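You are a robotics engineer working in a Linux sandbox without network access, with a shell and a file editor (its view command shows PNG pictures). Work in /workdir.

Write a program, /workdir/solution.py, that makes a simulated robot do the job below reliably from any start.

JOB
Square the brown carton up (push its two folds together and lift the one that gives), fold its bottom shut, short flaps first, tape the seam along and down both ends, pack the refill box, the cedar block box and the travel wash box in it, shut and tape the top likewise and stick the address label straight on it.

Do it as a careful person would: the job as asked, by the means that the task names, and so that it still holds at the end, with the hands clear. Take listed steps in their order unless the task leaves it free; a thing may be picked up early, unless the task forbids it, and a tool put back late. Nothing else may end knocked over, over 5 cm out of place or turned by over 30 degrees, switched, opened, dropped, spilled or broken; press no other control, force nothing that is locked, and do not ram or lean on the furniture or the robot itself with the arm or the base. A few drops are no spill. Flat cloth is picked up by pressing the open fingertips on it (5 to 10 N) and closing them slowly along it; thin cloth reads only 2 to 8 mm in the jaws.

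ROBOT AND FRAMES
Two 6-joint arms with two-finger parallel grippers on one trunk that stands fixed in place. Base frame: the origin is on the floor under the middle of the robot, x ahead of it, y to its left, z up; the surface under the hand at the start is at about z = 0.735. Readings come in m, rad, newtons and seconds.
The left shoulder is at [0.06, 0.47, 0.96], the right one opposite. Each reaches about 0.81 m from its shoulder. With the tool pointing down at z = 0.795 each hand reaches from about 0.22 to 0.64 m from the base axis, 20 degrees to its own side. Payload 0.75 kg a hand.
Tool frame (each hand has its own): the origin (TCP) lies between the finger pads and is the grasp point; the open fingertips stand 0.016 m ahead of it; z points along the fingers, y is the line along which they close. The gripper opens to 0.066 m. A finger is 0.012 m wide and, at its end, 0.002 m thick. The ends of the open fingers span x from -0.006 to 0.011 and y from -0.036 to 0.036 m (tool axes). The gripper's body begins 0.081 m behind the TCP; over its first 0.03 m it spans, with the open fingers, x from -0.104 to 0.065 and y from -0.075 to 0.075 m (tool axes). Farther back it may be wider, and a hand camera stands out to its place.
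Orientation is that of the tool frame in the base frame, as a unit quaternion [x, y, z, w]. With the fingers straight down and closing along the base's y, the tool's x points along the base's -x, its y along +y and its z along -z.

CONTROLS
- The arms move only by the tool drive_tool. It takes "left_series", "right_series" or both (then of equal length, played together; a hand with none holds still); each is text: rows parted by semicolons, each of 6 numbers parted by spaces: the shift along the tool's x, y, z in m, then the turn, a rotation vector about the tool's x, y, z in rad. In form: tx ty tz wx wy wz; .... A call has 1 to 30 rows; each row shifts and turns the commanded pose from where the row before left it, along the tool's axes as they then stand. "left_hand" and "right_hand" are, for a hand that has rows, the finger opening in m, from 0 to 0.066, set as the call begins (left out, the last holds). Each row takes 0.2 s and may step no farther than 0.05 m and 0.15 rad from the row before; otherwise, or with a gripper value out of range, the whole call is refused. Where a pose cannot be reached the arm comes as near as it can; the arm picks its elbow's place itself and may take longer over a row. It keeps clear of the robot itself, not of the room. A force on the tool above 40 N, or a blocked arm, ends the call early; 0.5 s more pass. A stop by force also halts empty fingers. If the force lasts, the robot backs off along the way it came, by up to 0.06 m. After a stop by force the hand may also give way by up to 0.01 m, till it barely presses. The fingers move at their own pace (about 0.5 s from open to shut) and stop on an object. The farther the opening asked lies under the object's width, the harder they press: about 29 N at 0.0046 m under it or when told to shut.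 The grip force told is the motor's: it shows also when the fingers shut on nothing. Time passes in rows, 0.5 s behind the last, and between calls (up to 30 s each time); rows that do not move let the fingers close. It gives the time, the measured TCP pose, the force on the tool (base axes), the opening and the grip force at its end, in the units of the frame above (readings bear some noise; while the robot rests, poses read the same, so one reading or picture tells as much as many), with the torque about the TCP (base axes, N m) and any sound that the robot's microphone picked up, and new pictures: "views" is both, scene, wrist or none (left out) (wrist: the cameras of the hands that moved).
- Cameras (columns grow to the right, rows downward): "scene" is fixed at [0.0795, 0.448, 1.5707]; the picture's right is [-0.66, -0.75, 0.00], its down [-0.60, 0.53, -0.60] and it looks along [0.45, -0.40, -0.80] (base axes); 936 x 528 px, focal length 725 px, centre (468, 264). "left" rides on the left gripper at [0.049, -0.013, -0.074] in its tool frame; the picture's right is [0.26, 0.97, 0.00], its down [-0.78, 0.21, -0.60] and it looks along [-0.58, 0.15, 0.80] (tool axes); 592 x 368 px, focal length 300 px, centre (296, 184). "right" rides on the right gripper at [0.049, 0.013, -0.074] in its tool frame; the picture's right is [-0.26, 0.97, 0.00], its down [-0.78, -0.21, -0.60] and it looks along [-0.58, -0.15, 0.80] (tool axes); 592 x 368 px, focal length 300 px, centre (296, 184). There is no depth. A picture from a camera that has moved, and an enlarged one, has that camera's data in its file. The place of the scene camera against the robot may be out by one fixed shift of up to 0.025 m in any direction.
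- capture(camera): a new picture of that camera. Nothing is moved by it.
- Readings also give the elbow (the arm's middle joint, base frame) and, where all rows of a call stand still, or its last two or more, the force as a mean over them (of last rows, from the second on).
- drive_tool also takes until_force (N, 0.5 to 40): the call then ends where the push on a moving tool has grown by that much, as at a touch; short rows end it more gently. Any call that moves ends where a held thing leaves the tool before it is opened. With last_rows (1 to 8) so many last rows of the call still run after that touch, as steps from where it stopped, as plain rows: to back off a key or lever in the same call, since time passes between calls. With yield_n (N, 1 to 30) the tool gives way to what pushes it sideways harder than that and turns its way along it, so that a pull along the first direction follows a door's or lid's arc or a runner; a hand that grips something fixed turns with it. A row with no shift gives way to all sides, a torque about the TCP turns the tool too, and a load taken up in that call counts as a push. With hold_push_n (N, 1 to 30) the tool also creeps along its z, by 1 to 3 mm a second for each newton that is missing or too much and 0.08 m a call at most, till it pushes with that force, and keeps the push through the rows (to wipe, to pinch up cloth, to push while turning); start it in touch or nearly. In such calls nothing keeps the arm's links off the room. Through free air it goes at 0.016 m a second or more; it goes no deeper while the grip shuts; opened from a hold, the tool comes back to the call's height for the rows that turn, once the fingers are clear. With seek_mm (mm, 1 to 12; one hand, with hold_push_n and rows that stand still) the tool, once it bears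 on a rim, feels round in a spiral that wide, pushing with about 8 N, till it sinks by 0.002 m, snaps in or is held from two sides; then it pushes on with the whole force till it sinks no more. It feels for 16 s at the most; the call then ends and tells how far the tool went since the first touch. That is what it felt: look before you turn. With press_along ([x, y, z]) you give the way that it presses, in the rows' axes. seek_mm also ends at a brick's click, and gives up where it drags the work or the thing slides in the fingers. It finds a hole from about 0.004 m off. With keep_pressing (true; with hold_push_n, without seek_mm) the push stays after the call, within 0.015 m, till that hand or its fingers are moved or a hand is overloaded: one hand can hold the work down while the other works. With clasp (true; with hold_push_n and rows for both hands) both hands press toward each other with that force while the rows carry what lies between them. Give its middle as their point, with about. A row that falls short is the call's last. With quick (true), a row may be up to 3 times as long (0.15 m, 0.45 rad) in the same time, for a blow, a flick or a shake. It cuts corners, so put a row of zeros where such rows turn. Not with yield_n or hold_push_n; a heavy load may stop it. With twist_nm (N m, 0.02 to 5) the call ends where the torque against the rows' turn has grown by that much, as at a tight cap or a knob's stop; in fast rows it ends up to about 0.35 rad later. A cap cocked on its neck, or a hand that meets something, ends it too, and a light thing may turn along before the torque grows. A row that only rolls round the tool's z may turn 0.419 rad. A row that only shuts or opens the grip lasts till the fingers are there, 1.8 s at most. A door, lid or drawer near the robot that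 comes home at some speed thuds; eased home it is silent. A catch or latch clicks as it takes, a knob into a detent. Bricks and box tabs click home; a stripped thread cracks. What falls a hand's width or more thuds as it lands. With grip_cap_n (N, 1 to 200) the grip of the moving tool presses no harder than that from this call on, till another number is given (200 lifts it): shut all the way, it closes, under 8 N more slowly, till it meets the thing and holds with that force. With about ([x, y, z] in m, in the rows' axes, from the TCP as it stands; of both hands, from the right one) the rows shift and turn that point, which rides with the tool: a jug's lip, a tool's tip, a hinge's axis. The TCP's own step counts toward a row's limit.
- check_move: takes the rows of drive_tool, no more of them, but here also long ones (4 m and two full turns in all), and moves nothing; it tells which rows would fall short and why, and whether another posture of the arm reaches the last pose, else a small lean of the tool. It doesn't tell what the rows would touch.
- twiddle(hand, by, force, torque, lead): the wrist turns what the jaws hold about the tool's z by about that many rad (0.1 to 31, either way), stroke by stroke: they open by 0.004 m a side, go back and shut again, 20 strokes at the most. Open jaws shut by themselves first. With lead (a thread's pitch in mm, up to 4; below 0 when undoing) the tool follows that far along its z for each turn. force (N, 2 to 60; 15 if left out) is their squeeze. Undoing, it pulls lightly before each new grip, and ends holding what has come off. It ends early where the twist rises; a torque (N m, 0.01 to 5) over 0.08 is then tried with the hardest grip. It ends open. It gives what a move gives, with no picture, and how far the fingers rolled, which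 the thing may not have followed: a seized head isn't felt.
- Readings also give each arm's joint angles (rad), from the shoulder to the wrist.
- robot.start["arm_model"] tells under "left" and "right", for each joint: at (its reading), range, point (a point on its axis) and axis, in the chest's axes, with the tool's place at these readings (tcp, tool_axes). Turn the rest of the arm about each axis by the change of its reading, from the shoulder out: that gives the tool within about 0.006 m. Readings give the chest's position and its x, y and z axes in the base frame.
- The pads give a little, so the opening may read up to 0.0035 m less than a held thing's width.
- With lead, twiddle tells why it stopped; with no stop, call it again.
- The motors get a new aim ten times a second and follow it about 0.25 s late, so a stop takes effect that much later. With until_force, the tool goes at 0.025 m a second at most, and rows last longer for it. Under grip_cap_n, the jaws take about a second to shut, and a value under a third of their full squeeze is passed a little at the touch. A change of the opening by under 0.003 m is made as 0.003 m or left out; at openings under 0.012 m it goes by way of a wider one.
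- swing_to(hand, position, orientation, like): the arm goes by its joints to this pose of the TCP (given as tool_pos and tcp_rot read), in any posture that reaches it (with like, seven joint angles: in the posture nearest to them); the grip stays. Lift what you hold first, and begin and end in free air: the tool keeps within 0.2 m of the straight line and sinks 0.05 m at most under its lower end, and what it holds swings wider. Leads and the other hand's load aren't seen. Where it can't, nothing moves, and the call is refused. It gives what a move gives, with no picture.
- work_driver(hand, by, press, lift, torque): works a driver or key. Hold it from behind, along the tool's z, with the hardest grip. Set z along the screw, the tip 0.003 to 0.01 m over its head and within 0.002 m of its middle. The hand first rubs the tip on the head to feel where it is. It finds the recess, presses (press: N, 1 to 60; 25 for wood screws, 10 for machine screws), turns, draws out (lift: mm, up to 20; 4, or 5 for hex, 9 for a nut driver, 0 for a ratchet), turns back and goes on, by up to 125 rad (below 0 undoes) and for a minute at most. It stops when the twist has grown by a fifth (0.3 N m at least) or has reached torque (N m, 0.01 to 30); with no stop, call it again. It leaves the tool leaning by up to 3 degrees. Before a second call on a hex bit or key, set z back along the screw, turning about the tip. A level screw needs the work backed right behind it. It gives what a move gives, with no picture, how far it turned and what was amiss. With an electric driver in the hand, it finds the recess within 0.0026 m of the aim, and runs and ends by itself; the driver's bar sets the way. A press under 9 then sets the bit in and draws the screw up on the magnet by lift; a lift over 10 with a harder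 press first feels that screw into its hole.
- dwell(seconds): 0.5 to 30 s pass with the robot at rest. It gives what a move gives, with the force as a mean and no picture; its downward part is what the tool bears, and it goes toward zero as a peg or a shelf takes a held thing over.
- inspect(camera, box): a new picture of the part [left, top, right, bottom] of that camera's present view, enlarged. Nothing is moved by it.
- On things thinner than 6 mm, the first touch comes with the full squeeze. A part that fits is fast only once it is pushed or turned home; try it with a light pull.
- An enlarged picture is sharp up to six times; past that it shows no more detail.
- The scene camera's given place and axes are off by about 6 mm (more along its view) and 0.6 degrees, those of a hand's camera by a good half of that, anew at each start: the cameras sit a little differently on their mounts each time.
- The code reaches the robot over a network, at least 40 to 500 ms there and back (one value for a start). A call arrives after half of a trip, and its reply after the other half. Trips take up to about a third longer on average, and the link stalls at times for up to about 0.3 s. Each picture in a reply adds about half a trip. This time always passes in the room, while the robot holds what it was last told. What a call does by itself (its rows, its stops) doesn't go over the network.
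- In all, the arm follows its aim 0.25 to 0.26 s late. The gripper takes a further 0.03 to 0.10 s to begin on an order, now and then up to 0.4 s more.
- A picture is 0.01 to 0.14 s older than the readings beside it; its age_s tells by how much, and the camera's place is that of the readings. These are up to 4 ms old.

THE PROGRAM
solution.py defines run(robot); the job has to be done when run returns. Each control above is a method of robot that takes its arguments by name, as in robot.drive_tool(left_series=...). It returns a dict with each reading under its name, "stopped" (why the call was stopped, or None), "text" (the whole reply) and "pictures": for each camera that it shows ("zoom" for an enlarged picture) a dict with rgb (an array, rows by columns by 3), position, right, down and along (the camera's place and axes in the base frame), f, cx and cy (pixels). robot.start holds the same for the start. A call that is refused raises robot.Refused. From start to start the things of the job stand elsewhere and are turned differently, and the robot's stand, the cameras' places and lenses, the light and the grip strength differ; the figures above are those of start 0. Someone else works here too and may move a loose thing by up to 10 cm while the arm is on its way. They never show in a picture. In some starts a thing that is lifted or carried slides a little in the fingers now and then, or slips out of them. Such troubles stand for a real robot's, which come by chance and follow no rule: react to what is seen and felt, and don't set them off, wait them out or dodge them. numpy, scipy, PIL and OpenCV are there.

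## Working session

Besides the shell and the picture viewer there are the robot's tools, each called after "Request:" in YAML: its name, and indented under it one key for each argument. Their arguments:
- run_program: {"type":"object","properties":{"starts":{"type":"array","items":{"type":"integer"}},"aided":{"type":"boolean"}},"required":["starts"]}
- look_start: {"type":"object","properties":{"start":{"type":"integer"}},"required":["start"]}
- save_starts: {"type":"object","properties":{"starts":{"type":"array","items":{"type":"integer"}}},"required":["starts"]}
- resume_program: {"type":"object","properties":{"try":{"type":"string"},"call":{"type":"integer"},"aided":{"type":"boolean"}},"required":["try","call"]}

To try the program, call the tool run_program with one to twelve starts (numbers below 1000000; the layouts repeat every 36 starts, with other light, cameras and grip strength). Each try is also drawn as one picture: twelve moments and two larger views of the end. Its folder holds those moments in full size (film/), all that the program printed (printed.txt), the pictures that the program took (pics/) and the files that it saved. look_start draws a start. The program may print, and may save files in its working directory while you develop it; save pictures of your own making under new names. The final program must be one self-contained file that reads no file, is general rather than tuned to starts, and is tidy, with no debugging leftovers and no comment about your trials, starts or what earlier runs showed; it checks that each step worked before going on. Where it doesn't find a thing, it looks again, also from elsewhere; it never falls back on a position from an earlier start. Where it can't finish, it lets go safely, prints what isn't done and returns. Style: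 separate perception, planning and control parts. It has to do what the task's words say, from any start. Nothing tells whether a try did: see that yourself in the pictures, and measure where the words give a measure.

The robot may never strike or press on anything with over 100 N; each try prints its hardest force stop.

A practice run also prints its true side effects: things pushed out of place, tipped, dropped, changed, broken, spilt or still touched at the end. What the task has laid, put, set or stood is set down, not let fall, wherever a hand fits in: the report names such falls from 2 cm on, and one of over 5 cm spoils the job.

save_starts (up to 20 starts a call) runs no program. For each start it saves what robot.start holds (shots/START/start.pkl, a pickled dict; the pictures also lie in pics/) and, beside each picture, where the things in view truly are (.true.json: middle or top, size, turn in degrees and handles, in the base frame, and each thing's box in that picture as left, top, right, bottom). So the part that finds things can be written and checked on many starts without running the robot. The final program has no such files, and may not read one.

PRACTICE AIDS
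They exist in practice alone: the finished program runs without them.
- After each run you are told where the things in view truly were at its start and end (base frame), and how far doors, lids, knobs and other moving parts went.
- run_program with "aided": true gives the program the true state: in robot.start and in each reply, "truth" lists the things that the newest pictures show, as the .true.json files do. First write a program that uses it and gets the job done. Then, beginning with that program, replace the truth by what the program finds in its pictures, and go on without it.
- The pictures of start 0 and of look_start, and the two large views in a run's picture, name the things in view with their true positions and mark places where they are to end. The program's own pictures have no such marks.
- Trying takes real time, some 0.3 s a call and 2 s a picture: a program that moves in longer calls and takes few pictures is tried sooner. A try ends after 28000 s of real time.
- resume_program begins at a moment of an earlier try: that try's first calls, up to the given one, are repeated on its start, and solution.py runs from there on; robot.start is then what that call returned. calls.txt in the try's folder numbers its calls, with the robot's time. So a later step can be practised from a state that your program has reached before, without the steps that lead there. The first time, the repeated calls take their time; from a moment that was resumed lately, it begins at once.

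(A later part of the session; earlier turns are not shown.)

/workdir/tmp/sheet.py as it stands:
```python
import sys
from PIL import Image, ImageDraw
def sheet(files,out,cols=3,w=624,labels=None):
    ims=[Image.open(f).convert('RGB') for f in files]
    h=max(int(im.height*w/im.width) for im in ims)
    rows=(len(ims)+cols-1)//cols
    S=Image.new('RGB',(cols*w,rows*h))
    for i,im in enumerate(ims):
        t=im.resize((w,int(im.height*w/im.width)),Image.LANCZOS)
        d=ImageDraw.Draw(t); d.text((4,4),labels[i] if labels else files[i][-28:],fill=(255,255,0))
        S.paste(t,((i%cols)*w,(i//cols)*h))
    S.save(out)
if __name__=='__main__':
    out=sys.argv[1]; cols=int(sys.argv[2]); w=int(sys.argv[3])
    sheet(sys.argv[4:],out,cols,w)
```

```bash
cd /workdir && python3 -c "
import pickle,numpy as np
np.set_printoptions(precision=2,suppress=True,linewidth=200)
for i in range(36):
    s=pickle.load(open(f'shots/{i}/start.pkl','rb'))
    p=s['pictures']['scene']
    print(i,p['position'],p['along'],p['f'],s['pictures']['left']['f'],s['pictures']['right']['f'],s['chest position'],s['arm_model']['left']['point'][1],np.array(s['left_tool_pos']),np.array(s['right_tool_pos']))
"
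```

```text
0 [0.08 0.45 1.57] [ 0.45 -0.4  -0.8 ] 725.3 299.6 299.6 [-0.0, 0.0003, 0.9603] [0.06, 0.47, 0.0] [0.41 0.3  0.98] [ 0.35 -0.02  1.03]
1 [-0.22  0.78  2.26] [ 0.38 -0.42 -0.83] 725.3 299.6 299.6 [-0.0001, 0.0002, 0.9603] [0.06, 0.47, 0.0] [0.37 0.25 1.05] [ 0.35 -0.05  1.02]
2 [0.26 0.09 1.84] [ 0.21 -0.01 -0.98] 432.8 299.6 299.6 [0.0002, 0.0, 0.96] [0.06, 0.47, 0.0] [0.42 0.33 1.02] [ 0.35 -0.04  1.03]
3 [0.17 0.77 1.77] [ 0.22 -0.6  -0.77] 725.3 299.6 299.6 [0.0001, 0.0002, 0.9599] [0.06, 0.47, 0.0] [0.33 0.14 1.03] [ 0.33 -0.11  1.03]
4 [-0.2   0.48  1.34] [ 0.62 -0.57 -0.54] 725.3 299.6 299.6 [0.0001, 0.0001, 0.9599] [0.06, 0.47, 0.0] [0.4  0.12 0.96] [ 0.37 -0.19  1.  ]
5 [-0.02 -0.41  1.67] [ 0.5   0.33 -0.8 ] 725.3 299.6 299.6 [-0.0, -0.0001, 0.9601] [0.06, 0.47, 0.0] [0.31 0.16 1.04] [ 0.39 -0.13  0.96]
6 [0.08 0.58 1.58] [ 0.24 -0.52 -0.82] 553.2 299.6 299.6 [0.0, -0.0002, 0.96] [0.06, 0.47, 0.0] [0.35 0.41 1.02] [0.29 0.02 0.94]
7 [0.4  0.99 1.66] [ 0.06 -0.74 -0.67] 725.3 299.6 299.6 [-0.0, 0.0, 0.9601] [0.06, 0.47, 0.0] [0.38 0.17 0.97] [ 0.28 -0.07  1.05]
8 [-0.02  1.05  1.7 ] [ 0.35 -0.67 -0.66] 725.3 299.6 299.6 [-0.0001, -0.0, 0.96] [0.06, 0.47, 0.0] [0.34 0.35 0.99] [ 0.35 -0.05  0.99]
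9 [-0.43 -0.56  2.28] [ 0.49  0.31 -0.81] 725.3 299.6 299.6 [-0.0002, 0.0, 0.9601] [0.06, 0.47, 0.0] [0.35 0.23 0.98] [ 0.29 -0.03  1.04]
10 [0.25 0.15 1.77] [ 0.14 -0.02 -0.99] 522.0 299.6 299.6 [0.0, 0.0, 0.9599] [0.06, 0.47, 0.0] [0.41 0.39 1.03] [0.29 0.01 0.94]
11 [0.06 0.81 1.36] [ 0.34 -0.74 -0.59] 725.3 299.6 299.6 [0.0001, 0.0, 0.9599] [0.06, 0.47, 0.0] [0.37 0.3  1.05] [ 0.35 -0.03  0.99]
12 [-0.13  0.5   1.35] [ 0.6  -0.55 -0.58] 725.3 299.6 299.6 [0.0, -0.0, 0.96] [0.06, 0.47, 0.0] [0.46 0.33 1.  ] [ 0.35 -0.06  1.01]
13 [0.1  0.95 1.74] [ 0.21 -0.66 -0.72] 725.3 299.6 299.6 [-0.0, 0.0001, 0.96] [0.06, 0.47, 0.0] [0.41 0.29 1.07] [ 0.28 -0.08  1.06]
14 [0.07 0.46 1.62] [ 0.45 -0.4  -0.8 ] 725.3 299.6 299.6 [0.0001, -0.0, 0.9602] [0.06, 0.47, 0.0] [0.44 0.36 0.97] [ 0.35 -0.02  0.99]
15 [0.25 0.83 1.34] [ 0.19 -0.8  -0.57] 678.3 299.6 299.6 [-0.0001, 0.0, 0.9602] [0.06, 0.47, 0.0] [0.4  0.33 1.06] [ 0.35 -0.05  0.99]
16 [0.09 0.99 1.58] [ 0.3  -0.73 -0.61] 725.3 299.6 299.6 [-0.0, 0.0002, 0.96] [0.06, 0.47, 0.0] [0.32 0.16 1.06] [ 0.34 -0.08  0.99]
17 [0.24 0.75 1.43] [ 0.23 -0.69 -0.69] 725.3 299.6 299.6 [-0.0, -0.0001, 0.96] [0.06, 0.47, 0.0] [0.38 0.22 0.99] [ 0.28 -0.05  1.05]
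18 [0.27 0.76 1.37] [ 0.14 -0.76 -0.64] 720.8 299.6 299.6 [0.0001, -0.0001, 0.96] [0.06, 0.47, 0.0] [0.37 0.26 0.96] [ 0.35 -0.05  0.99]
19 [0.22 0.71 1.44] [ 0.24 -0.68 -0.69] 661.9 299.6 299.6 [-0.0, 0.0, 0.9601] [0.06, 0.47, 0.0] [0.37 0.2  0.99] [ 0.34 -0.1   1.02]
20 [-0.16  0.66  1.81] [ 0.43 -0.45 -0.78] 725.3 299.6 299.6 [0.0002, -0.0, 0.96] [0.06, 0.47, 0.0] [0.43 0.35 0.98] [ 0.29 -0.03  1.05]
21 [0.1  0.53 1.59] [ 0.29 -0.49 -0.82] 572.6 299.6 299.6 [-0.0001, 0.0, 0.9601] [0.06, 0.47, 0.0] [0.44 0.26 0.98] [ 0.34 -0.09  0.97]
22 [0.15 0.63 1.41] [ 0.37 -0.54 -0.75] 725.3 299.6 299.6 [0.0, 0.0, 0.9601] [0.06, 0.47, 0.0] [0.35 0.23 1.06] [ 0.35 -0.04  0.98]
23 [-0.23  1.21  1.76] [ 0.39 -0.72 -0.58] 725.3 299.6 299.6 [0.0002, -0.0, 0.9601] [0.06, 0.47, 0.0] [0.37 0.2  1.04] [ 0.34 -0.07  1.  ]
24 [0.09 0.5  1.61] [ 0.41 -0.45 -0.79] 725.3 299.6 299.6 [0.0, 0.0001, 0.9601] [0.06, 0.47, 0.0] [0.41 0.38 1.07] [ 0.35 -0.03  0.98]
25 [0.04 0.47 1.61] [ 0.41 -0.5  -0.77] 725.3 299.6 299.6 [0.0001, 0.0, 0.96] [0.06, 0.47, 0.0] [0.39 0.23 1.03] [ 0.34 -0.1   1.03]
26 [0.05 0.28 2.03] [ 0.33 -0.16 -0.93] 725.3 299.6 299.6 [-0.0001, -0.0, 0.9601] [0.06, 0.47, 0.0] [0.41 0.39 1.01] [ 0.28 -0.07  0.94]
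27 [0.35 0.58 1.38] [ 0.13 -0.74 -0.66] 664.0 299.6 299.6 [-0.0001, -0.0001, 0.9601] [0.06, 0.47, 0.0] [0.33 0.13 1.  ] [ 0.4  -0.24  1.02]
28 [0.26 0.8  1.47] [ 0.11 -0.68 -0.72] 693.0 299.6 299.6 [-0.0001, -0.0, 0.9601] [0.06, 0.47, 0.0] [0.33 0.32 1.04] [0.35 0.   0.97]
29 [0.25 0.72 1.34] [ 0.24 -0.74 -0.63] 611.0 299.6 299.6 [0.0001, -0.0001, 0.96] [0.06, 0.47, 0.0] [0.31 0.16 1.04] [ 0.34 -0.11  1.03]
30 [0.21 0.61 1.37] [ 0.31 -0.68 -0.66] 638.9 299.6 299.6 [-0.0, -0.0002, 0.9599] [0.06, 0.47, 0.0] [0.34 0.08 1.03] [ 0.32 -0.15  1.06]
31 [0.02 1.38 1.76] [ 0.29 -0.77 -0.57] 725.3 299.6 299.6 [0.0001, 0.0001, 0.9599] [0.06, 0.47, 0.0] [0.37 0.32 0.97] [ 0.35 -0.03  0.97]
32 [-0.05 -0.41  1.64] [ 0.49  0.41 -0.77] 725.3 299.6 299.6 [-0.0002, 0.0001, 0.9601] [0.06, 0.47, 0.0] [0.39 0.22 1.03] [ 0.34 -0.08  1.  ]
33 [0.11 0.99 1.54] [ 0.23 -0.78 -0.59] 725.3 299.6 299.6 [0.0, 0.0, 0.9599] [0.06, 0.47, 0.0] [0.42 0.21 0.98] [ 0.34 -0.07  1.  ]
34 [ 0.27 -0.47  1.61] [ 0.18  0.53 -0.83] 647.2 299.6 299.6 [-0.0001, 0.0002, 0.9602] [0.06, 0.47, 0.0] [0.35 0.31 1.01] [ 0.29 -0.03  1.06]
35 [-0.56  1.06  1.72] [ 0.58 -0.63 -0.51] 725.3 299.6 299.6 [-0.0, 0.0001, 0.96] [0.06, 0.47, 0.0] [0.41 0.25 0.99] [ 0.35 -0.07  1.  ]
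```

```bash
cd /workdir && cat > solution.py <<'E'
import numpy as np, os, json
from scipy.spatial.transform import Rotation as Rot
from PIL import Image
def run(robot):
    print(os.getcwd(), os.listdir('.'))
    print(os.path.exists('/workdir/tmp/sheet.py'))
    print([m for m in dir(robot) if not m.startswith('_')])
    r=robot.start
    print(json.dumps(r.get('truth'))[:1500])
    down=Rot.from_matrix(np.array([[-1,0,0],[0,1,0],[0,0,-1.]]))
    r=robot.swing_to(hand='left',position=[0.25,0.6,1.05],orientation=down.as_quat().tolist())
    print(r['text'])
    r=robot.swing_to(hand='right',position=[0.2,-0.7,1.05],orientation=down.as_quat().tolist())
    print(r['text'])
    r=robot.capture(camera='scene')
    print(r['text'][:3000])
    tr={t['name']:t for t in r['truth']}
    print(json.dumps(r['truth']))
    for n in ['carton leaflet','red tape gun','address label']:
        if n in tr:
            b=tr[n]['box']
            m=15
            r=robot.inspect(camera='scene',box=[max(0,b[0]-m),max(0,b[1]-m),min(935,b[2]+m),min(527,b[3]+m)])
            print(r['text'][:600])
            print({k:(v if k!='rgb' else v.shape) for k,v in r['pictures']['zoom'].items()})
E
```

```text
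(no output)
```

Request:
run_program:
  starts: [5]
  aided: true

```text
start 5: the program crashed; ended at 6 s after 3 calls; force stops 0; side effects: none; picture: runs/004_start5/film.png
truly, at the start (base frame, m): brown carton middle [0.415, -0.023, 0.737], turned -72.0 degrees; refill box middle [0.394, 0.371, 0.755], turned 20.0 degrees; brown carton inside top [0.358, -0.042, 0.813], turned -72.0 degrees; cedar block box middle [0.527, 0.172, 0.75], turned 64.0 degrees; travel wash box middle [0.322, 0.2, 0.752], turned 141.0 degrees; address label middle [0.664, -0.396, 0.81], turned -69.0 degrees; brown carton back bottom flap middle [0.363, -0.198, 0.746], turned to 0.0 degrees (shut 90.0, open 0.0); brown carton back wall middle [0.462, -0.165, 0.746], turned to 178.0 degrees (shut 90.0, open 0.0); brown carton front bottom flap middle [0.316, -0.055, 0.737], turned to 0.0 degrees (shut 90.0, open 0.0); brown carton left bottom flap middle [0.309, -0.021, 0.743], turned to 0.0 degrees (shut 90.0, open 0.0); brown carton left wall middle [0.404, 0.01, 0.743], turned to 2.0 degrees (shut 90.0, open 0.0); brown carton back top flap middle [0.56, -0.133, 0.746], turned to 0.0 degrees (shut 90.0, open 0.0); brown carton front top flap middle [0.514, 0.01, 0.737], turned to 0.0 degrees (shut 90.0, open 0.0); brown carton left top flap middle [0.499, 0.042, 0.743], turned to 0.0 degrees (shut 90.0, open 0.0); red tape gun middle [0.431, -0.437, 0.764], turned -49.0 degrees; label feeder middle [0.688, -0.387, 0.772], turned -69.0 degrees
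truly, at the end (base frame, m): brown carton middle [0.415, -0.023, 0.737], turned -72.0 degrees; refill box middle [0.394, 0.371, 0.755], turned 20.0 degrees; brown carton inside top [0.358, -0.042, 0.813], turned -72.0 degrees; cedar block box middle [0.527, 0.172, 0.75], turned 64.0 degrees; travel wash box middle [0.322, 0.2, 0.752], turned 141.0 degrees; address label middle [0.664, -0.396, 0.81], turned -69.0 degrees; red tape gun middle [0.431, -0.437, 0.764], turned -49.0 degrees; lip balm middle [0.505, 0.82, 0.766], turned -90.0 degrees
truly, parts that move: brown carton back bottom flap turns from 90 (shut) to 0 (open) degrees: 0 at the start, 0 to 0 on the way, 0 at the end; brown carton back wall turns from 90 (shut) to 0 (open) degrees: 178 at the start, 178 to 178 on the way, 178 at the end; brown carton front bottom flap turns from 90 (shut) to 0 (open) degrees: 0 at the start, 0 to 0 on the way, 0 at the end; brown carton left bottom flap turns from 90 (shut) to 0 (open) degrees: 0 at the start, 0 to 0 on the way, 0 at the end; brown carton left wall turns from 90 (shut) to 0 (open) degrees: 2 at the start, 2 to 2 on the way, 2 at the end; brown carton back top flap turns from 90 (shut) to 0 (open) degrees: 0 at the start, 0 to 0 on the way, 0 at the end; brown carton front top flap turns from 90 (shut) to 0 (open) degrees: 0 at the start, 0 to 0 on the way, 0 at the end; brown carton left top flap turns from 90 (shut) to 0 (open) degrees: 0 at the start, 0 to 0 on the way, 0 at the end
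, 0.01]
right_grip_width: 0.066
right_grasp_force: 0.1
right_joint angles: [0.791, 0.443, 0.0, 1.271, 0.002, 1.445, 0.785]
right_elbow: [0.1879, -0.3399, 1.205]
chest position: [-0.0, -0.0001, 0.9601]
chest axes: [[1.0, 0.0, 0.0], [0.0, 1.0, 0.0], [0.0, 0.0, 1.0]]
time: 5.3
left_tool_pos: [0.2504, 0.5998, 1.046]
left_tcp_rot: [0.002, 1.0, -0.004, -0.006]
left_wrist_force: [2.2, 0.6, 1.9]
left_ft_torque: [0.01, 0.04, 0.07]
left_grip_width: 0.066
left_grasp_force: 0.0
left_joint angles: [-0.597, -0.414, 0.0, 2.028, -0.002, 1.543, -0.6]
left_elbow: [0.0052, 0.4331, 1.2589]
right_tool_pos: [0.2332, -0.6717, 1.0492]
right_tcp_rot: [-0.075, 0.997, 0.019, 0.014]
right_wrist_force: [17.3, 27.1, 3.1]
right_ft_torque: [-2.7, 1.26, 0.84]
right_grip_width: 0.066
right_grasp_force: 0.0
right_joint angles: [-0.894, -0.297, 0.0, 1.92, 0.044, 1.534, -1.047]
right_elbow: [0.041, -0.4461, 1.2639]
chest position: [0.0004, 0.0008, 0.9599]
chest axes: [[1.0, 0.0, -0.0005], [0.0, 1.0, -0.001], [0.0005, 0.001, 1.0]]
taken
[{"name": "brown carton", "centre": [0.415, -0.023, 0.737], "size": [0.22, 0.131, 0.004], "yaw": -72.0, "tilt": 0, "foot_top_z": [0.735, 0.738]}, {"name": "refill box", "centre": [0.394, 0.371, 0.755], "size": [0.105, 0.046, 0.04], "yaw": 20.0, "tilt": 0, "foot_top_z": [0.735, 0.775]}, {"name": "brown carton inside", "top": [0.358, -0.042, 0.813], "size": [0.208, 0.138], "yaw": -72.0}, {"name": "cedar block box", "centre": [0.527, 0.172, 0.75], "size": [0.08, 0.05, 0.03], "yaw": 64.0, "tilt": 0, "foot_top_z": [0.735, 0.765]}, {"name": "travel wash box", "centre": [0.322, 0.2, 0.752], "size": [0.09, 0.044, 0.035], "yaw": 141.0, "tilt": 0, "foot_top_z": [0.735, 0.77]}, {"name": "address label", "centre": [0.664, -0.396, 0.81], "size": [0.076, 0.114, 0.0], "yaw": -69.0, "tilt":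 0, "foot_top_z": [0.809, 0.811]}, {"name": "red tape gun", "centre": [0.431, -0.437, 0.764], "size": [0.307, 0.125, 0.058], "yaw": -49.0, "tilt": 0, "foot_top_z": [0.735, 0.793], "handles": [[0.356, -0.378, 0.764]]}, {"name": "lip balm", "centre": [0.505, 0.82, 0.766], "size": [0.02, 0.02, 0.062], "yaw": -90.0, "tilt": 0, "foot_top_z": [0.735, 0.797]}]
Traceback (most recent call last):
  File "solution.py", line 21, in run
    b=tr[n]['box']
      ~~~~~^^^^^^^
KeyError: 'box'
```

```bash
cd /workdir && head -c 1200 runs/004_start5/printed.txt; ls -R runs/004_start5; cat runs/004_start5/calls.txt
```

```text
/workdir/runs/004_start5 ['.link', 'solution.py', 'printed.txt', 'pics']
True
['Refused', 'start']
[{"name": "brown carton", "centre": [0.415, -0.023, 0.737], "size": [0.22, 0.131, 0.004], "yaw": -72.0, "tilt": 0, "foot_top_z": [0.735, 0.738]}, {"name": "refill box", "centre": [0.394, 0.371, 0.755], "size": [0.105, 0.046, 0.04], "yaw": 20.0, "tilt": 0, "foot_top_z": [0.735, 0.775]}, {"name": "brown carton inside", "top": [0.358, -0.042, 0.813], "size": [0.208, 0.138], "yaw": -72.0}, {"name": "cedar block box", "centre": [0.527, 0.172, 0.75], "size": [0.08, 0.05, 0.03], "yaw": 64.0, "tilt": 0, "foot_top_z": [0.735, 0.765]}, {"name": "travel wash box", "centre": [0.322, 0.2, 0.752], "size": [0.09, 0.044, 0.035], "yaw": 141.0, "tilt": 0, "foot_top_z": [0.735, 0.77]}, {"name": "address label", "centre": [0.664, -0.396, 0.81], "size": [0.076, 0.114, 0.0], "yaw": -69.0, "tilt": 0, "foot_top_z": [0.809, 0.811]}, {"name": "brown carton back bottom flap", "centre": [0.363, -0.198, 0.746], "handles": [[0.346, -0.241, 0.746]], "moves": "turns", "axis": [0.31, -0.95, 0.0], "pivot": [0.399, -0.186, 0.746], "now": 0.0, "shut_open": [90.0, 0.0]}, {"name": "brown carton back wall",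 "centre": [0.46runs/004_start5:
calls.txt
film
film.png
pics
printed.txt
solution.py

runs/004_start5/film:
00_0s.png
01_0s.png
02_5s.png
03_5s.png
04_5s.png
05_5s.png
06_5s.png
07_5s.png
08_5s.png
09_5s.png
10_6s.png
11_6s.png

runs/004_start5/pics:
000_left.json
000_left.png
000_right.json
000_right.png
000_scene.json
000_scene.png
004_scene.json
004_scene.png
1 2.4 s swing_to
2 5.3 s swing_to
3 5.4 s capture
```

View /workdir/runs/004_start5/film.png

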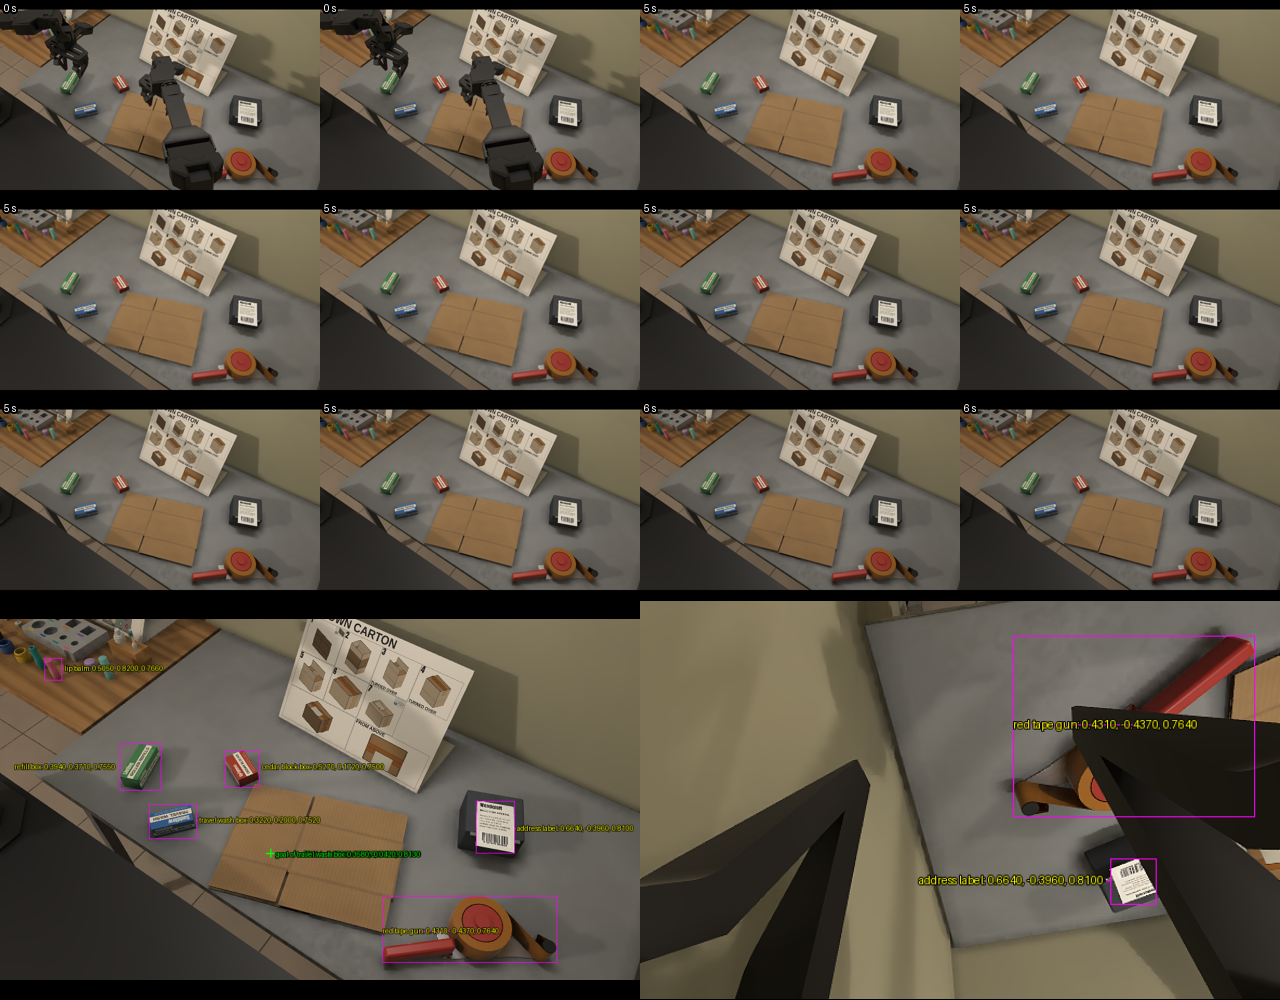

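```bash
cd /workdir && cat > solution.py <<'E'
import numpy as np, os, json
from scipy.spatial.transform import Rotation as Rot
from PIL import Image
def proj(p,X):
    d=np.array(X)-p['position']
    z=d@p['along']
    return np.array([p['cx']+p['f']*(d@p['right'])/z,p['cy']+p['f']*(d@p['down'])/z]),z
def run(robot):
    r=robot.start
    down=Rot.from_matrix(np.array([[-1,0,0],[0,1,0],[0,0,-1.]]))
    r=robot.swing_to(hand='left',position=[0.25,0.55,1.05],orientation=down.as_quat().tolist())
    r=robot.swing_to(hand='right',position=[0.26,-0.55,1.10],orientation=down.as_quat().tolist())
    r=robot.capture(camera='scene')
    p=r['pictures']['scene']
    tr={t['name']:t for t in r['truth']}
    tr['carton leaflet']={'centre':[0.73,0.02,0.87]}
    for n,rad in [('carton leaflet',0.27),('red tape gun',0.18),('address label',0.11)]:
        if n in tr:
            c,z=proj(p,tr[n]['centre']); m=rad*p['f']/z
            b=[max(0,c[0]-m),max(0,c[1]-m*.75),min(935,c[0]+m),min(527,c[1]+m*.75)]
            r=robot.inspect(camera='scene',box=[int(x) for x in b])
            print(r['text'][:600])
            print({k:(v if k!='rgb' else v.shape) for k,v in r['pictures']['zoom'].items()})
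E
```

```text
(no output)
```

Request:
run_program:
  starts: [2,4]
  aided: true

```text
start 2: the program ran to its end; ended at 7 s after 6 calls; force stops 0; side effects: none; picture: runs/005_start2/film.png
truly, at the start (base frame, m): refill box middle [0.558, 0.393, 0.755], turned -79.0 degrees; brown carton inside top [0.294, 0.109, 0.813], turned -89.0 degrees; cedar block box middle [0.608, 0.094, 0.75], turned 36.0 degrees; travel wash box middle [0.43, 0.308, 0.752], turned -75.0 degrees; address label middle [0.626, -0.293, 0.81], turned -125.0 degrees; brown carton back wall middle [0.357, -0.04, 0.746], turned to 178.0 degrees (shut 90.0, open 0.0); brown carton back bottom flap middle [0.253, -0.042, 0.746], turned to 0.0 degrees (shut 90.0, open 0.0); brown carton back top flap middle [0.461, -0.038, 0.746], turned to 0.0 degrees (shut 90.0, open 0.0); brown carton left top flap middle [0.453, 0.147, 0.743], turned to 0.0 degrees (shut 90.0, open 0.0); brown carton left wall middle [0.353, 0.145, 0.743], turned to 2.0 degrees (shut 90.0, open 0.0); brown carton front bottom flap middle [0.25, 0.108, 0.737], turned to 0.0 degrees (shut 90.0, open 0.0); brown carton front top flap middle [0.458, 0.112, 0.737], turned to 0.0 degrees (shut 90.0, open 0.0); brown carton left bottom flap middle [0.253, 0.143, 0.743], turned to 0.0 degrees (shut 90.0, open 0.0); red tape gun middle [0.4, -0.307, 0.764], turned -75.0 degrees
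truly, at the end (base frame, m): refill box middle [0.558, 0.393, 0.755], turned -79.0 degrees; brown carton inside top [0.294, 0.109, 0.813], turned -89.0 degrees; cedar block box middle [0.608, 0.094, 0.75], turned 36.0 degrees; travel wash box middle [0.43, 0.308, 0.752], turned -75.0 degrees; address label middle [0.626, -0.293, 0.81], turned -125.0 degrees; red tape gun middle [0.4, -0.307, 0.764], turned -75.0 degrees
truly, parts that move: brown carton back wall turns from 90 (shut) to 0 (open) degrees: 178 at the start, 178 to 178 on the way, 178 at the end; brown carton back bottom flap turns from 90 (shut) to 0 (open) degrees: 0 at the start, 0 to 0 on the way, 0 at the end; brown carton back top flap turns from 90 (shut) to 0 (open) degrees: 0 at the start, 0 to 0 on the way, 0 at the end; brown carton left top flap turns from 90 (shut) to 0 (open) degrees: 0 at the start, 0 to 0 on the way, 0 at the end; brown carton left wall turns from 90 (shut) to 0 (open) degrees: 2 at the start, 2 to 2 on the way, 2 at the end; brown carton front bottom flap turns from 90 (shut) to 0 (open) degrees: 0 at the start, 0 to 0 on the way, 0 at the end; brown carton front top flap turns from 90 (shut) to 0 (open) degrees: 0 at the start, 0 to 0 on the way, 0 at the end; brown carton left bottom flap turns from 90 (shut) to 0 (open) degrees: 0 at the start, 0 to 0 on the way, 0 at the end
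3.18 times; it has an f, cx and cy of its own
{'position': array([0.2556, 0.0949, 1.8422]), 'right': array([-0.0282, -0.9996,  0.    ]), 'down': array([-0.9763,  0.0275, -0.2147]), 'along': array([ 0.2147, -0.0061, -0.9767]), 'f': 1376.5, 'cx': 388.5, 'cy': 601.2, 'age_s': 0.024, 'rgb': (528, 936, 3)}
4.89 times; it has an f, cx and cy of its own
{'position': array([0.2556, 0.0949, 1.8422]), 'right': array([-0.0282, -0.9996,  0.    ]), 'down': array([-0.9763,  0.0275, -0.2147]), 'along': array([ 0.2147, -0.0061, -0.9767]), 'f': 2115.7, 'cx': -304.4, 'cy': 112.4, 'age_s': 0.018, 'rgb': (528, 936, 3)}
8.12 times; it has an f, cx and cy of its own
{'position': array([0.2556, 0.0949, 1.8422]), 'right': array([-0.0282, -0.9996,  0.    ]), 'down': array([-0.9763,  0.0275, -0.2147]), 'along': array([ 0.2147, -0.0061, -0.9767]), 'f': 3515.3, 'cx': -746.4, 'cy': 755.4, 'age_s': 0.022, 'rgb': (528, 936, 3)}

start 4: the program ran to its end; ended at 5 s after 6 calls; force stops 0; side effects: none; picture: runs/005_start4/film.png
truly, at the start (base frame, m): brown carton middle [0.343, -0.009, 0.737], turned -67.0 degrees; refill box middle [0.385, 0.213, 0.755], turned -78.0 degrees; brown carton inside top [0.288, -0.033, 0.813], turned -67.0 degrees; cedar block box middle [0.576, 0.217, 0.75], turned -126.0 degrees; travel wash box middle [0.606, -0.084, 0.752], turned 91.0 degrees; address label middle [0.592, -0.392, 0.81], turned -115.0 degrees; brown carton left top flap middle [0.421, 0.062, 0.743], turned to 0.0 degrees (shut 90.0, open 0.0); brown carton front top flap middle [0.438, 0.031, 0.737], turned to 0.0 degrees (shut 90.0, open 0.0); brown carton left wall middle [0.329, 0.023, 0.743], turned to 2.0 degrees (shut 90.0, open 0.0); brown carton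 back wall middle [0.402, -0.147, 0.746], turned to 178.0 degrees (shut 90.0, open 0.0); brown carton back bottom flap middle [0.306, -0.188, 0.746], turned to 0.0 degrees (shut 90.0, open 0.0); brown carton back top flap middle [0.497, -0.106, 0.746], turned to 0.0 degrees (shut 90.0, open 0.0); brown carton left bottom flap middle [0.237, -0.017, 0.743], turned to 0.0 degrees (shut 90.0, open 0.0); brown carton front bottom flap middle [0.247, -0.05, 0.737], turned to 0.0 degrees (shut 90.0, open 0.0); red tape gun middle [0.348, -0.438, 0.764], turned -69.0 degrees; label feeder middle [0.616, -0.403, 0.772], turned -115.0 degrees
truly, at the end (base frame, m): brown carton middle [0.343, -0.009, 0.737], turned -67.0 degrees; refill box middle [0.385, 0.213, 0.755], turned -78.0 degrees; brown carton inside top [0.288, -0.033, 0.813], turned -67.0 degrees; cedar block box middle [0.576, 0.217, 0.75], turned -126.0 degrees; travel wash box middle [0.606, -0.084, 0.752], turned 91.0 degrees; address label middle [0.592, -0.392, 0.81], turned -115.0 degrees; red tape gun middle [0.348, -0.438, 0.764], turned -69.0 degrees
truly, parts that move: brown carton left top flap turns from 90 (shut) to 0 (open) degrees: 0 at the start, 0 to 0 on the way, 0 at the end; brown carton front top flap turns from 90 (shut) to 0 (open) degrees: 0 at the start, 0 to 0 on the way, 0 at the end; brown carton left wall turns from 90 (shut) to 0 (open) degrees: 2 at the start, 2 to 2 on the way, 2 at the end; brown carton back wall turns from 90 (shut) to 0 (open) degrees: 178 at the start, 178 to 178 on the way, 178 at the end; brown carton back bottom flap turns from 90 (shut) to 0 (open) degrees: 0 at the start, 0 to 0 on the way, 0 at the end; brown carton back top flap turns from 90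 (shut) to 0 (open) degrees: 0 at the start, 0 to 0 on the way, 0 at the end; brown carton left bottom flap turns from 90 (shut) to 0 (open) degrees: 0 at the start, 0 to 0 on the way, 0 at the end; brown carton front bottom flap turns from 90 (shut) to 0 (open) degrees: 0 at the start, 0 to 0 on the way, 0 at the end
1.97 times; it has an f, cx and cy of its own
{'position': array([-0.1996,  0.4831,  1.339 ]), 'right': array([-0.675 , -0.7378,  0.    ]), 'down': array([-0.3958,  0.3621, -0.8439]), 'along': array([ 0.6227, -0.5697, -0.5364]), 'f': 1429.0, 'cx': 842.3, 'cy': 447.2, 'age_s': 0.084, 'rgb': (528, 936, 3)}
3.16 times; it has an f, cx and cy of its own
{'position': array([-0.1996,  0.4831,  1.339 ]), 'right': array([-0.675 , -0.7378,  0.    ]), 'down': array([-0.3958,  0.3621, -0.8439]), 'along': array([ 0.6227, -0.5697, -0.5364]), 'f': 2293.3, 'cx': -135.9, 'cy': 392.0, 'age_s': 0.1, 'rgb': (528, 936, 3)}
5.62 times; it has an f, cx and cy of its own
{'position': array([-0.1996,  0.4831,  1.339 ]), 'right': array([-0.675 , -0.7378,  0.    ]), 'down': array([-0.3958,  0.3621, -0.8439]), 'along': array([ 0.6227, -0.5697, -0.5364]), 'f': 4074.2, 'cx': 116.9, 'cy': 853.8, 'age_s': 0.094, 'rgb': (528, 936, 3)}
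```

```bash
cd /workdir && ls runs/005_start2/pics runs/005_start4/pics | grep zoom | grep png; python3 tmp/sheet.py tmp/s1.png 2 936 runs/005_start2/pics/*zoom.png runs/005_start4/pics/*zoom.png
```

```text
004_zoom.png
005_zoom.png
006_zoom.png
004_zoom.png
005_zoom.png
006_zoom.png
```

View /workdir/tmp/s1.png

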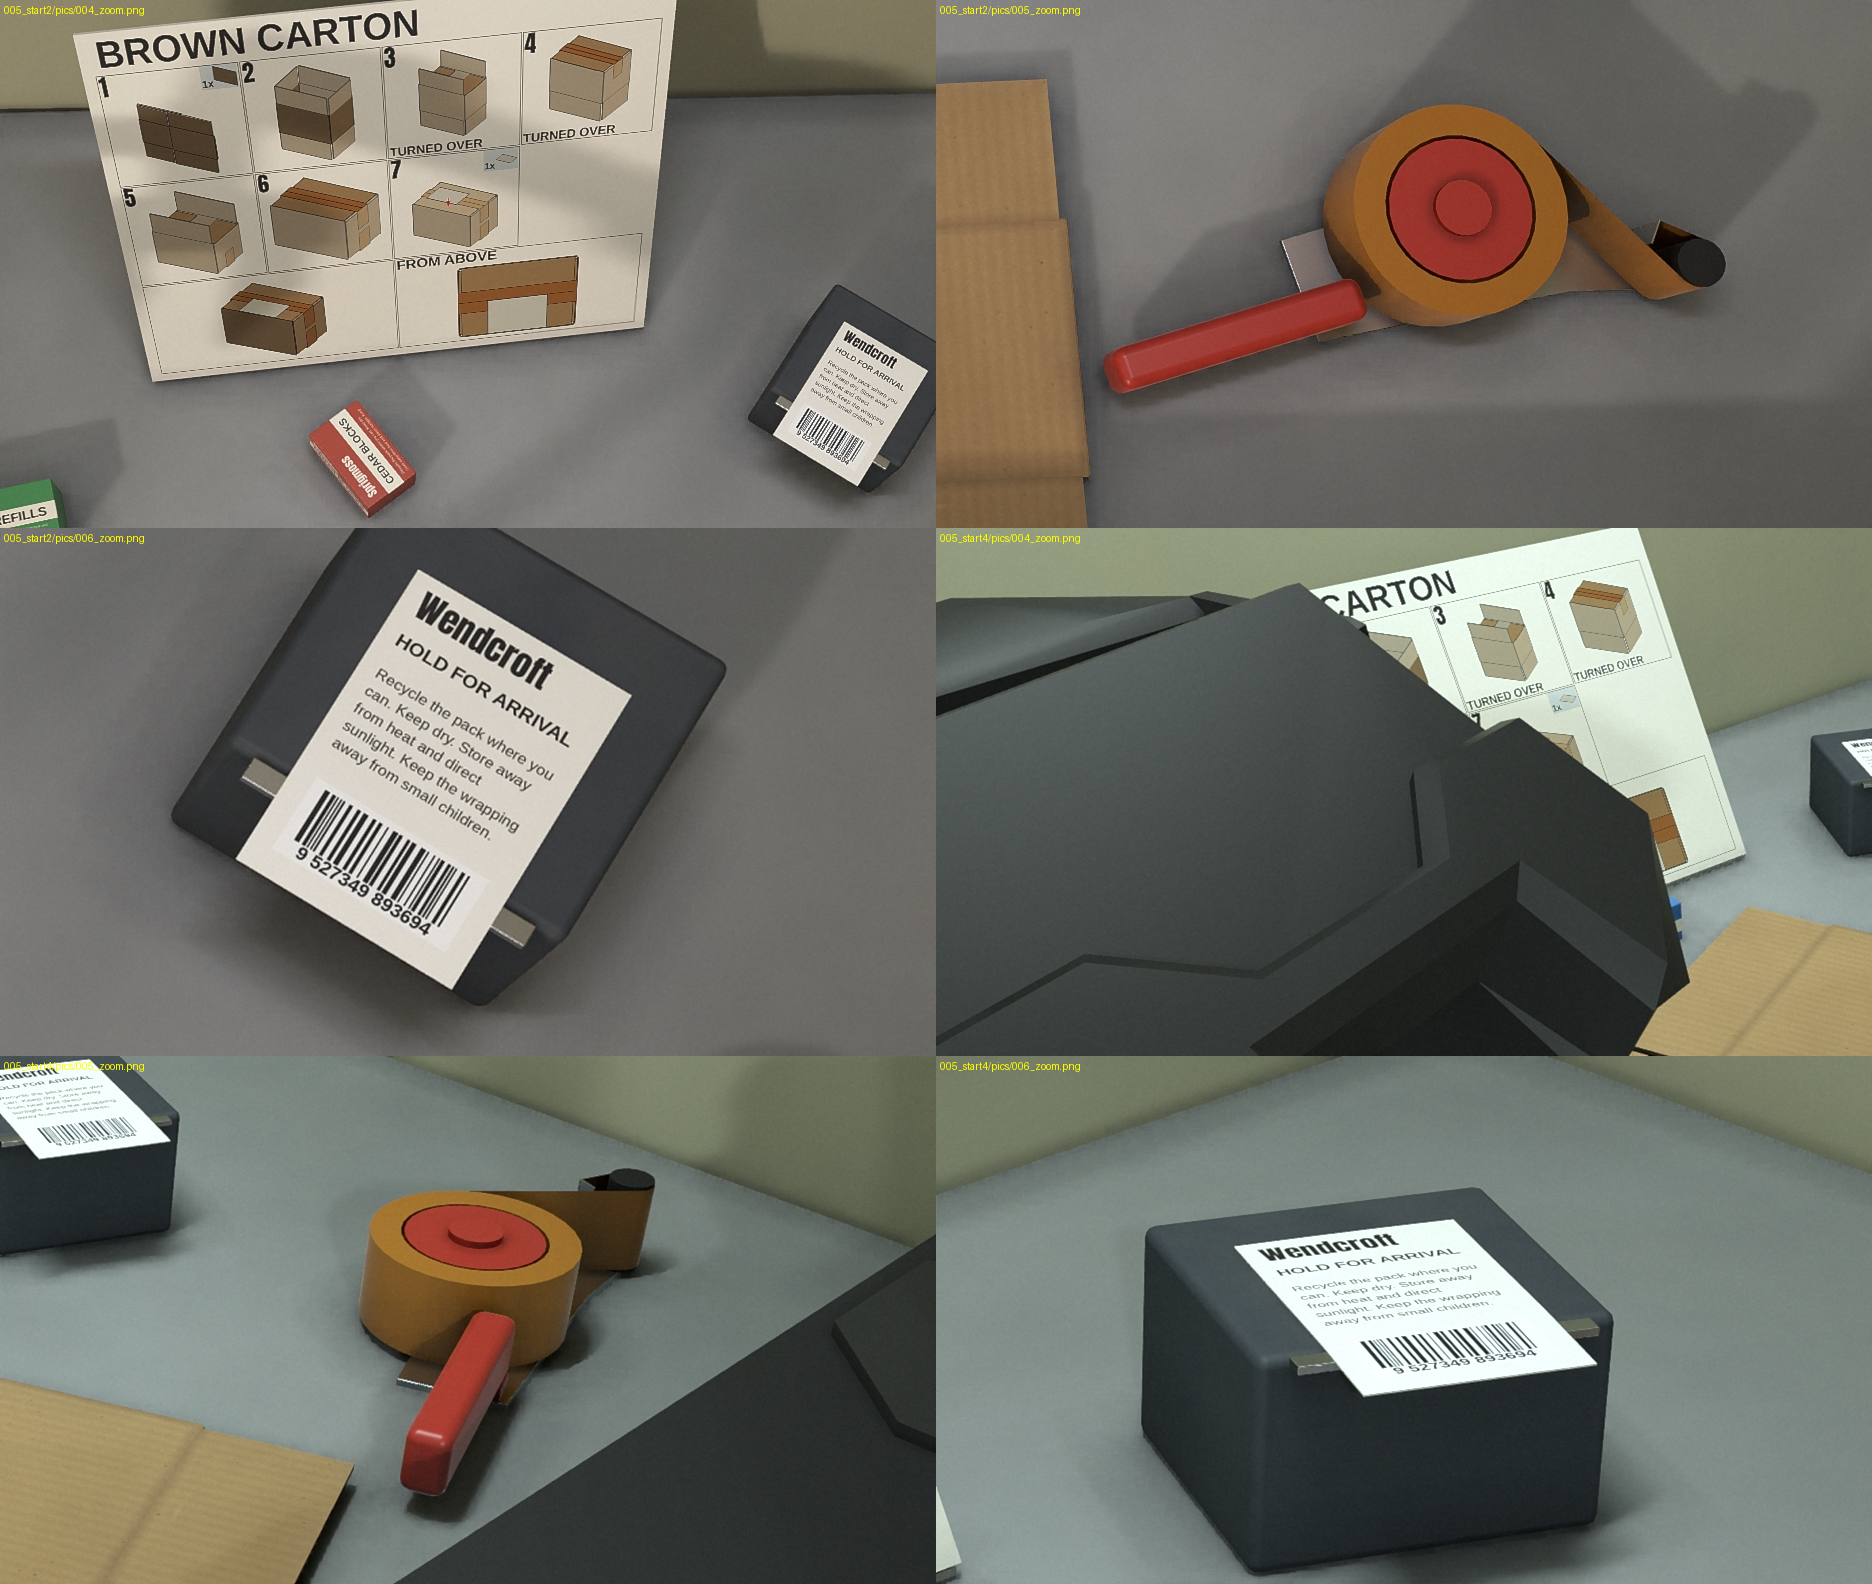

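```bash
cd /workdir && pip list 2>/dev/null | head -30; mkdir -p dev && cat > dev/lib.py <<'E'
import numpy as np, json, pickle
from scipy.spatial.transform import Rotation as Rot
np.set_printoptions(precision=4,suppress=True,linewidth=200)
TZ=0.735
A=np.array
def unit(v):
    v=np.asarray(v,float); return v/np.linalg.norm(v)
def Rx(a): c,s=np.cos(a),np.sin(a); return A([[1,0,0],[0,c,-s],[0,s,c]])
def Ry(a): c,s=np.cos(a),np.sin(a); return A([[c,0,s],[0,1,0],[-s,0,c]])
def Rz(a): c,s=np.cos(a),np.sin(a); return A([[c,-s,0],[s,c,0],[0,0,1]])
def rv(v): return Rot.from_rotvec(v).as_matrix()
def logR(R): return Rot.from_matrix(R).as_rotvec()
rad=np.radians; deg=np.degrees
def frame(z,y=None,x=None):
    z=unit(z)
    if y is not None:
        y=np.asarray(y,float); y=unit(y-z*(y@z)); x=np.cross(y,z)
    else:
        x=np.asarray(x,float); x=unit(x-z*(x@z)); y=np.cross(z,x)
    return np.column_stack([x,y,z])
DOWN=np.diag([-1.,1,-1])
SH={'left':A([0.06,0.47,0.96]),'right':A([0.06,-0.47,0.96])}
SG={'left':-1,'right':1}
L1,A1,L2,L3=0.3059,0.1974,0.3,0.1997
QLO=A([-3.054,-1.815,0.035,-3.054,-1.8326,-3.054]); QHI=A([3.054,1.2217,3.1067,3.054,2.199,3.054])
def fk(h,q):
    s=SG[h]; R0=Rz(s*q[0])
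    e=SH[h]+R0@Ry(q[1]+A1)@A([0,0,L1]); R2=R0@Ry(q[1]+q[2]); w=e+R2[:,2]*L2
    R=R2@Rz(s*q[3])@Ry(q[4])@Rz(s*q[5])
    return w+R[:,2]*L3,R,e,w
def ik(h,p,R,flip=False):
    s=SG[h]; d=p-R[:,2]*L3-SH[h]; az=np.arctan2(d[1],d[0]); r=np.hypot(d[0],d[1]); D=np.hypot(r,d[2])
    c=(D*D-L1*L1-L2*L2)/(2*L1*L2)
    if abs(c)>1: return None
    b=np.arccos(c); a=np.arctan2(r,d[2])-np.arctan2(L2*np.sin(b),L1+L2*c)
    q1=a-A1; q2=b+A1
    M=(Rz(az)@Ry(q1+q2)).T@R
    q4=np.arccos(np.clip(M[2,2],-1,1)); q3=np.arctan2(M[1,2],M[0,2]); q5=np.arctan2(M[2,1],-M[2,0])
    if flip:
        q4=-q4; q3=(q3+2*np.pi)%(2*np.pi)-np.pi; q5=(q5+2*np.pi)%(2*np.pi)-np.pi
    return A([s*az,q1,q2,s*q3,q4,s*q5])
def proj(p,X):
    d=np.asarray(X,float)-p['position']; z=d@p['along']
    return np.stack([p['cx']+p['f']*(d@p['right'])/z,p['cy']+p['f']*(d@p['down'])/z],-1)
def ray(p,uv):
    uv=np.asarray(uv,float)
    return p['along']+np.multiply.outer((uv[...,0]-p['cx'])/p['f'],p['right'])+np.multiply.outer((uv[...,1]-p['cy'])/p['f'],p['down'])
def onz(p,uv,z):
    d=ray(p,uv); return p['position']+d*((z-p['position'][2])/d[...,2])[...,None]
def loadpic(f):
    from PIL import Image
    p={k:(A(v) if isinstance(v,list) else v) for k,v in json.load(open(f[:-4]+'.json')).items()}
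    p['rgb']=A(Image.open(f).convert('RGB')); return p
H=('left','right')
class Bot:
    def __init__(s,robot):
        s.robot=robot; s.r=dict(robot.start); s.truth={}; s.n=0; s.take(robot.start)
        s.cmd={h:s.pose(h) for h in H}
    def take(s,r):
        s.r.update(r)
        for t in r.get('truth') or []: s.truth[t['name'].replace('brown carton','c')]=dict(t,at=r.get('time',s.r.get('time')))
        return r
    def call(s,name,**k):
        s.n+=1
        return s.take(getattr(s.robot,name)(**k))
    def pose(s,h): return A(s.r[h+'_tool_pos']),Rot.from_quat(s.r[h+'_tcp_rot']).as_matrix()
    def q(s,h): return np.delete(A(s.r[h+'_joint angles']),2)
    def force(s,h): return A(s.r[h+'_wrist_force'])
    def rep(s,h,tag=''):
        p,R=s.pose(h); cp,cR=s.cmd[h]
        print(f"#{s.n} t{s.r['time']} {tag} {h[0]} p{p} e{np.round((p-cp)*1000,1)} er{np.round(deg(logR(R@cR.T)),1)} F{s.force(h)} w{s.r[h+'_grip_width']} g{s.r[h+'_grasp_force']} {s.r['stopped'] or ''}")
    def swing(s,h,p,R,like=None):
        k={} if like is None else dict(like=[float(x) for x in np.insert(like,2,0)])
        r=s.call('swing_to',hand=h,position=[float(x) for x in p],orientation=Rot.from_matrix(R).as_quat().tolist(),**k)
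        s.cmd[h]=(A(p,float),R); return r
    def go(s,left=None,right=None,v=0.03,w=0.12,lg=None,rg=None,views='none',hold=0,**k):
        """left/right: lists of (p,R) waypoints, equal length"""
        way={h:([x] if isinstance(x,tuple) else x) for h,x in (('left',left),('right',right)) if x is not None}
        cur={h:s.cmd[h] for h in way}; seq={h:[] for h in way}
        for i in range(len(next(iter(way.values())))):
            n=1
            for h in way:
                p,R=way[h][i]; n=max(n,np.linalg.norm(p-cur[h][0])/v,np.linalg.norm(logR(cur[h][1].T@R))/w)
            n=int(np.ceil(n-1e-6))
            for h in way:
                p,R=way[h][i]; p0,R0=cur[h]; om=logR(R0.T@R)
                seq[h]+=[(p0+(p-p0)*j/n,R0@rv(om*j/n)) for j in range(1,n+1)]
                cur[h]=(A(p,float),R)
        for h in way: seq[h]+=[seq[h][-1]]*hold
        N=len(next(iter(seq.values())))
        for a in range(0,N,30):
            kw=dict(k)
            for h in way:
                p0,R0=s.cmd[h]; rows=[]
                for p,R in seq[h][a:a+30]:
                    rows.append(' '.join('%.6f'%x for x in np.r_[R0.T@(p-p0),logR(R0.T@R)])); p0,R0=p,R
                kw[h+'_series']='; '.join(rows); s.cmd[h]=(p0,R0)
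            if lg is not None: kw['left_hand']=lg
            if rg is not None: kw['right_hand']=rg
            r=s.call('drive_tool',views=views if a+30>=N else 'none',**kw)
            if r['stopped']:
                print('STOP',r['stopped'])
                for h in way: s.cmd[h]=s.pose(h)
                break
        return r
    def mv(s,h,way,g=None,**k):
        return s.go(**{h:way,h[0]+'g':g},**k)
    def zoom(s,X,radius,cam='scene'):
        p=s.robot.start['pictures'].get('scene') if cam=='scene' else s.r['pictures'][cam]
        if p is None: p=s.scene
        c=proj(p,X); m=radius*p['f']/((A(X)-p['position'])@p['along'])
        b=[max(0,c[0]-m*1.3),max(0,c[1]-m*.75),min(935,c[0]+m*1.3),min(527,c[1]+m*.75)]
        return s.call('inspect',camera=cam,box=[int(x) for x in b])
E
cat > solution.py <<'E'
import sys; sys.path.insert(0,'/workdir/dev')
from lib import *
import time
def run(robot):
    b=Bot(robot)
    for h in H:
        p,R,e,w=fk(h,b.q(h)); print(p-b.pose(h)[0],deg(logR(R@b.pose(h)[1].T)),ik(h,*b.pose(h))-b.q(h))
    t=time.time()
    for i in range(3):
        r=b.mv('left',b.cmd['left']); b.rep('left')
    print(r['text'][:300], r.keys())
    p,R=b.cmd['left']
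    for d in [[0,0,-0.05],[0.05,0,-0.05],[0.05,0.05,-0.05],[0.05,0.05,0],[0,0,0],[0.002,0,0],[0.004,0,0],[0.006,0,0],[0.008,0,0],[0.008,0,0.002],[0.008,0,0.004],[0.008,0,0.006],[0,0,0]]:
        b.mv('left',(p+d,R)); b.rep('left',str(d))
    print('real',time.time()-t)
    R=DOWN
    b.mv('left',(A([0.33,0.5,0.9]),R),g=0.0); b.rep('left')
    b.mv('left',(A([0.33,0.5,0.78]),R)); b.rep('left')
    r=b.mv('left',(A([0.33,0.5,0.72]),R),until_force=5,v=0.004); b.rep('left'); print(r['text'][:200])
    for i in range(2):
        b.mv('left',b.cmd['left'],hold=2); b.rep('left')
    p,R=b.cmd['left']
    for dz in [-0.002,-0.004,-0.006,-0.01,0,0.005,0.01,0.03,0.1]:
        b.mv('left',(p+[0,0,dz],R),hold=2); b.rep('left',str(dz))
    r=b.mv('left',(A([0.75,0.5,0.95]),R)); b.rep('left'); print(r['text'][:400])
    b.mv('left',(A([0.45,0.5,0.95]),R)); b.rep('left')
    print('real',time.time()-t)
E
```

```text
(no output)
```

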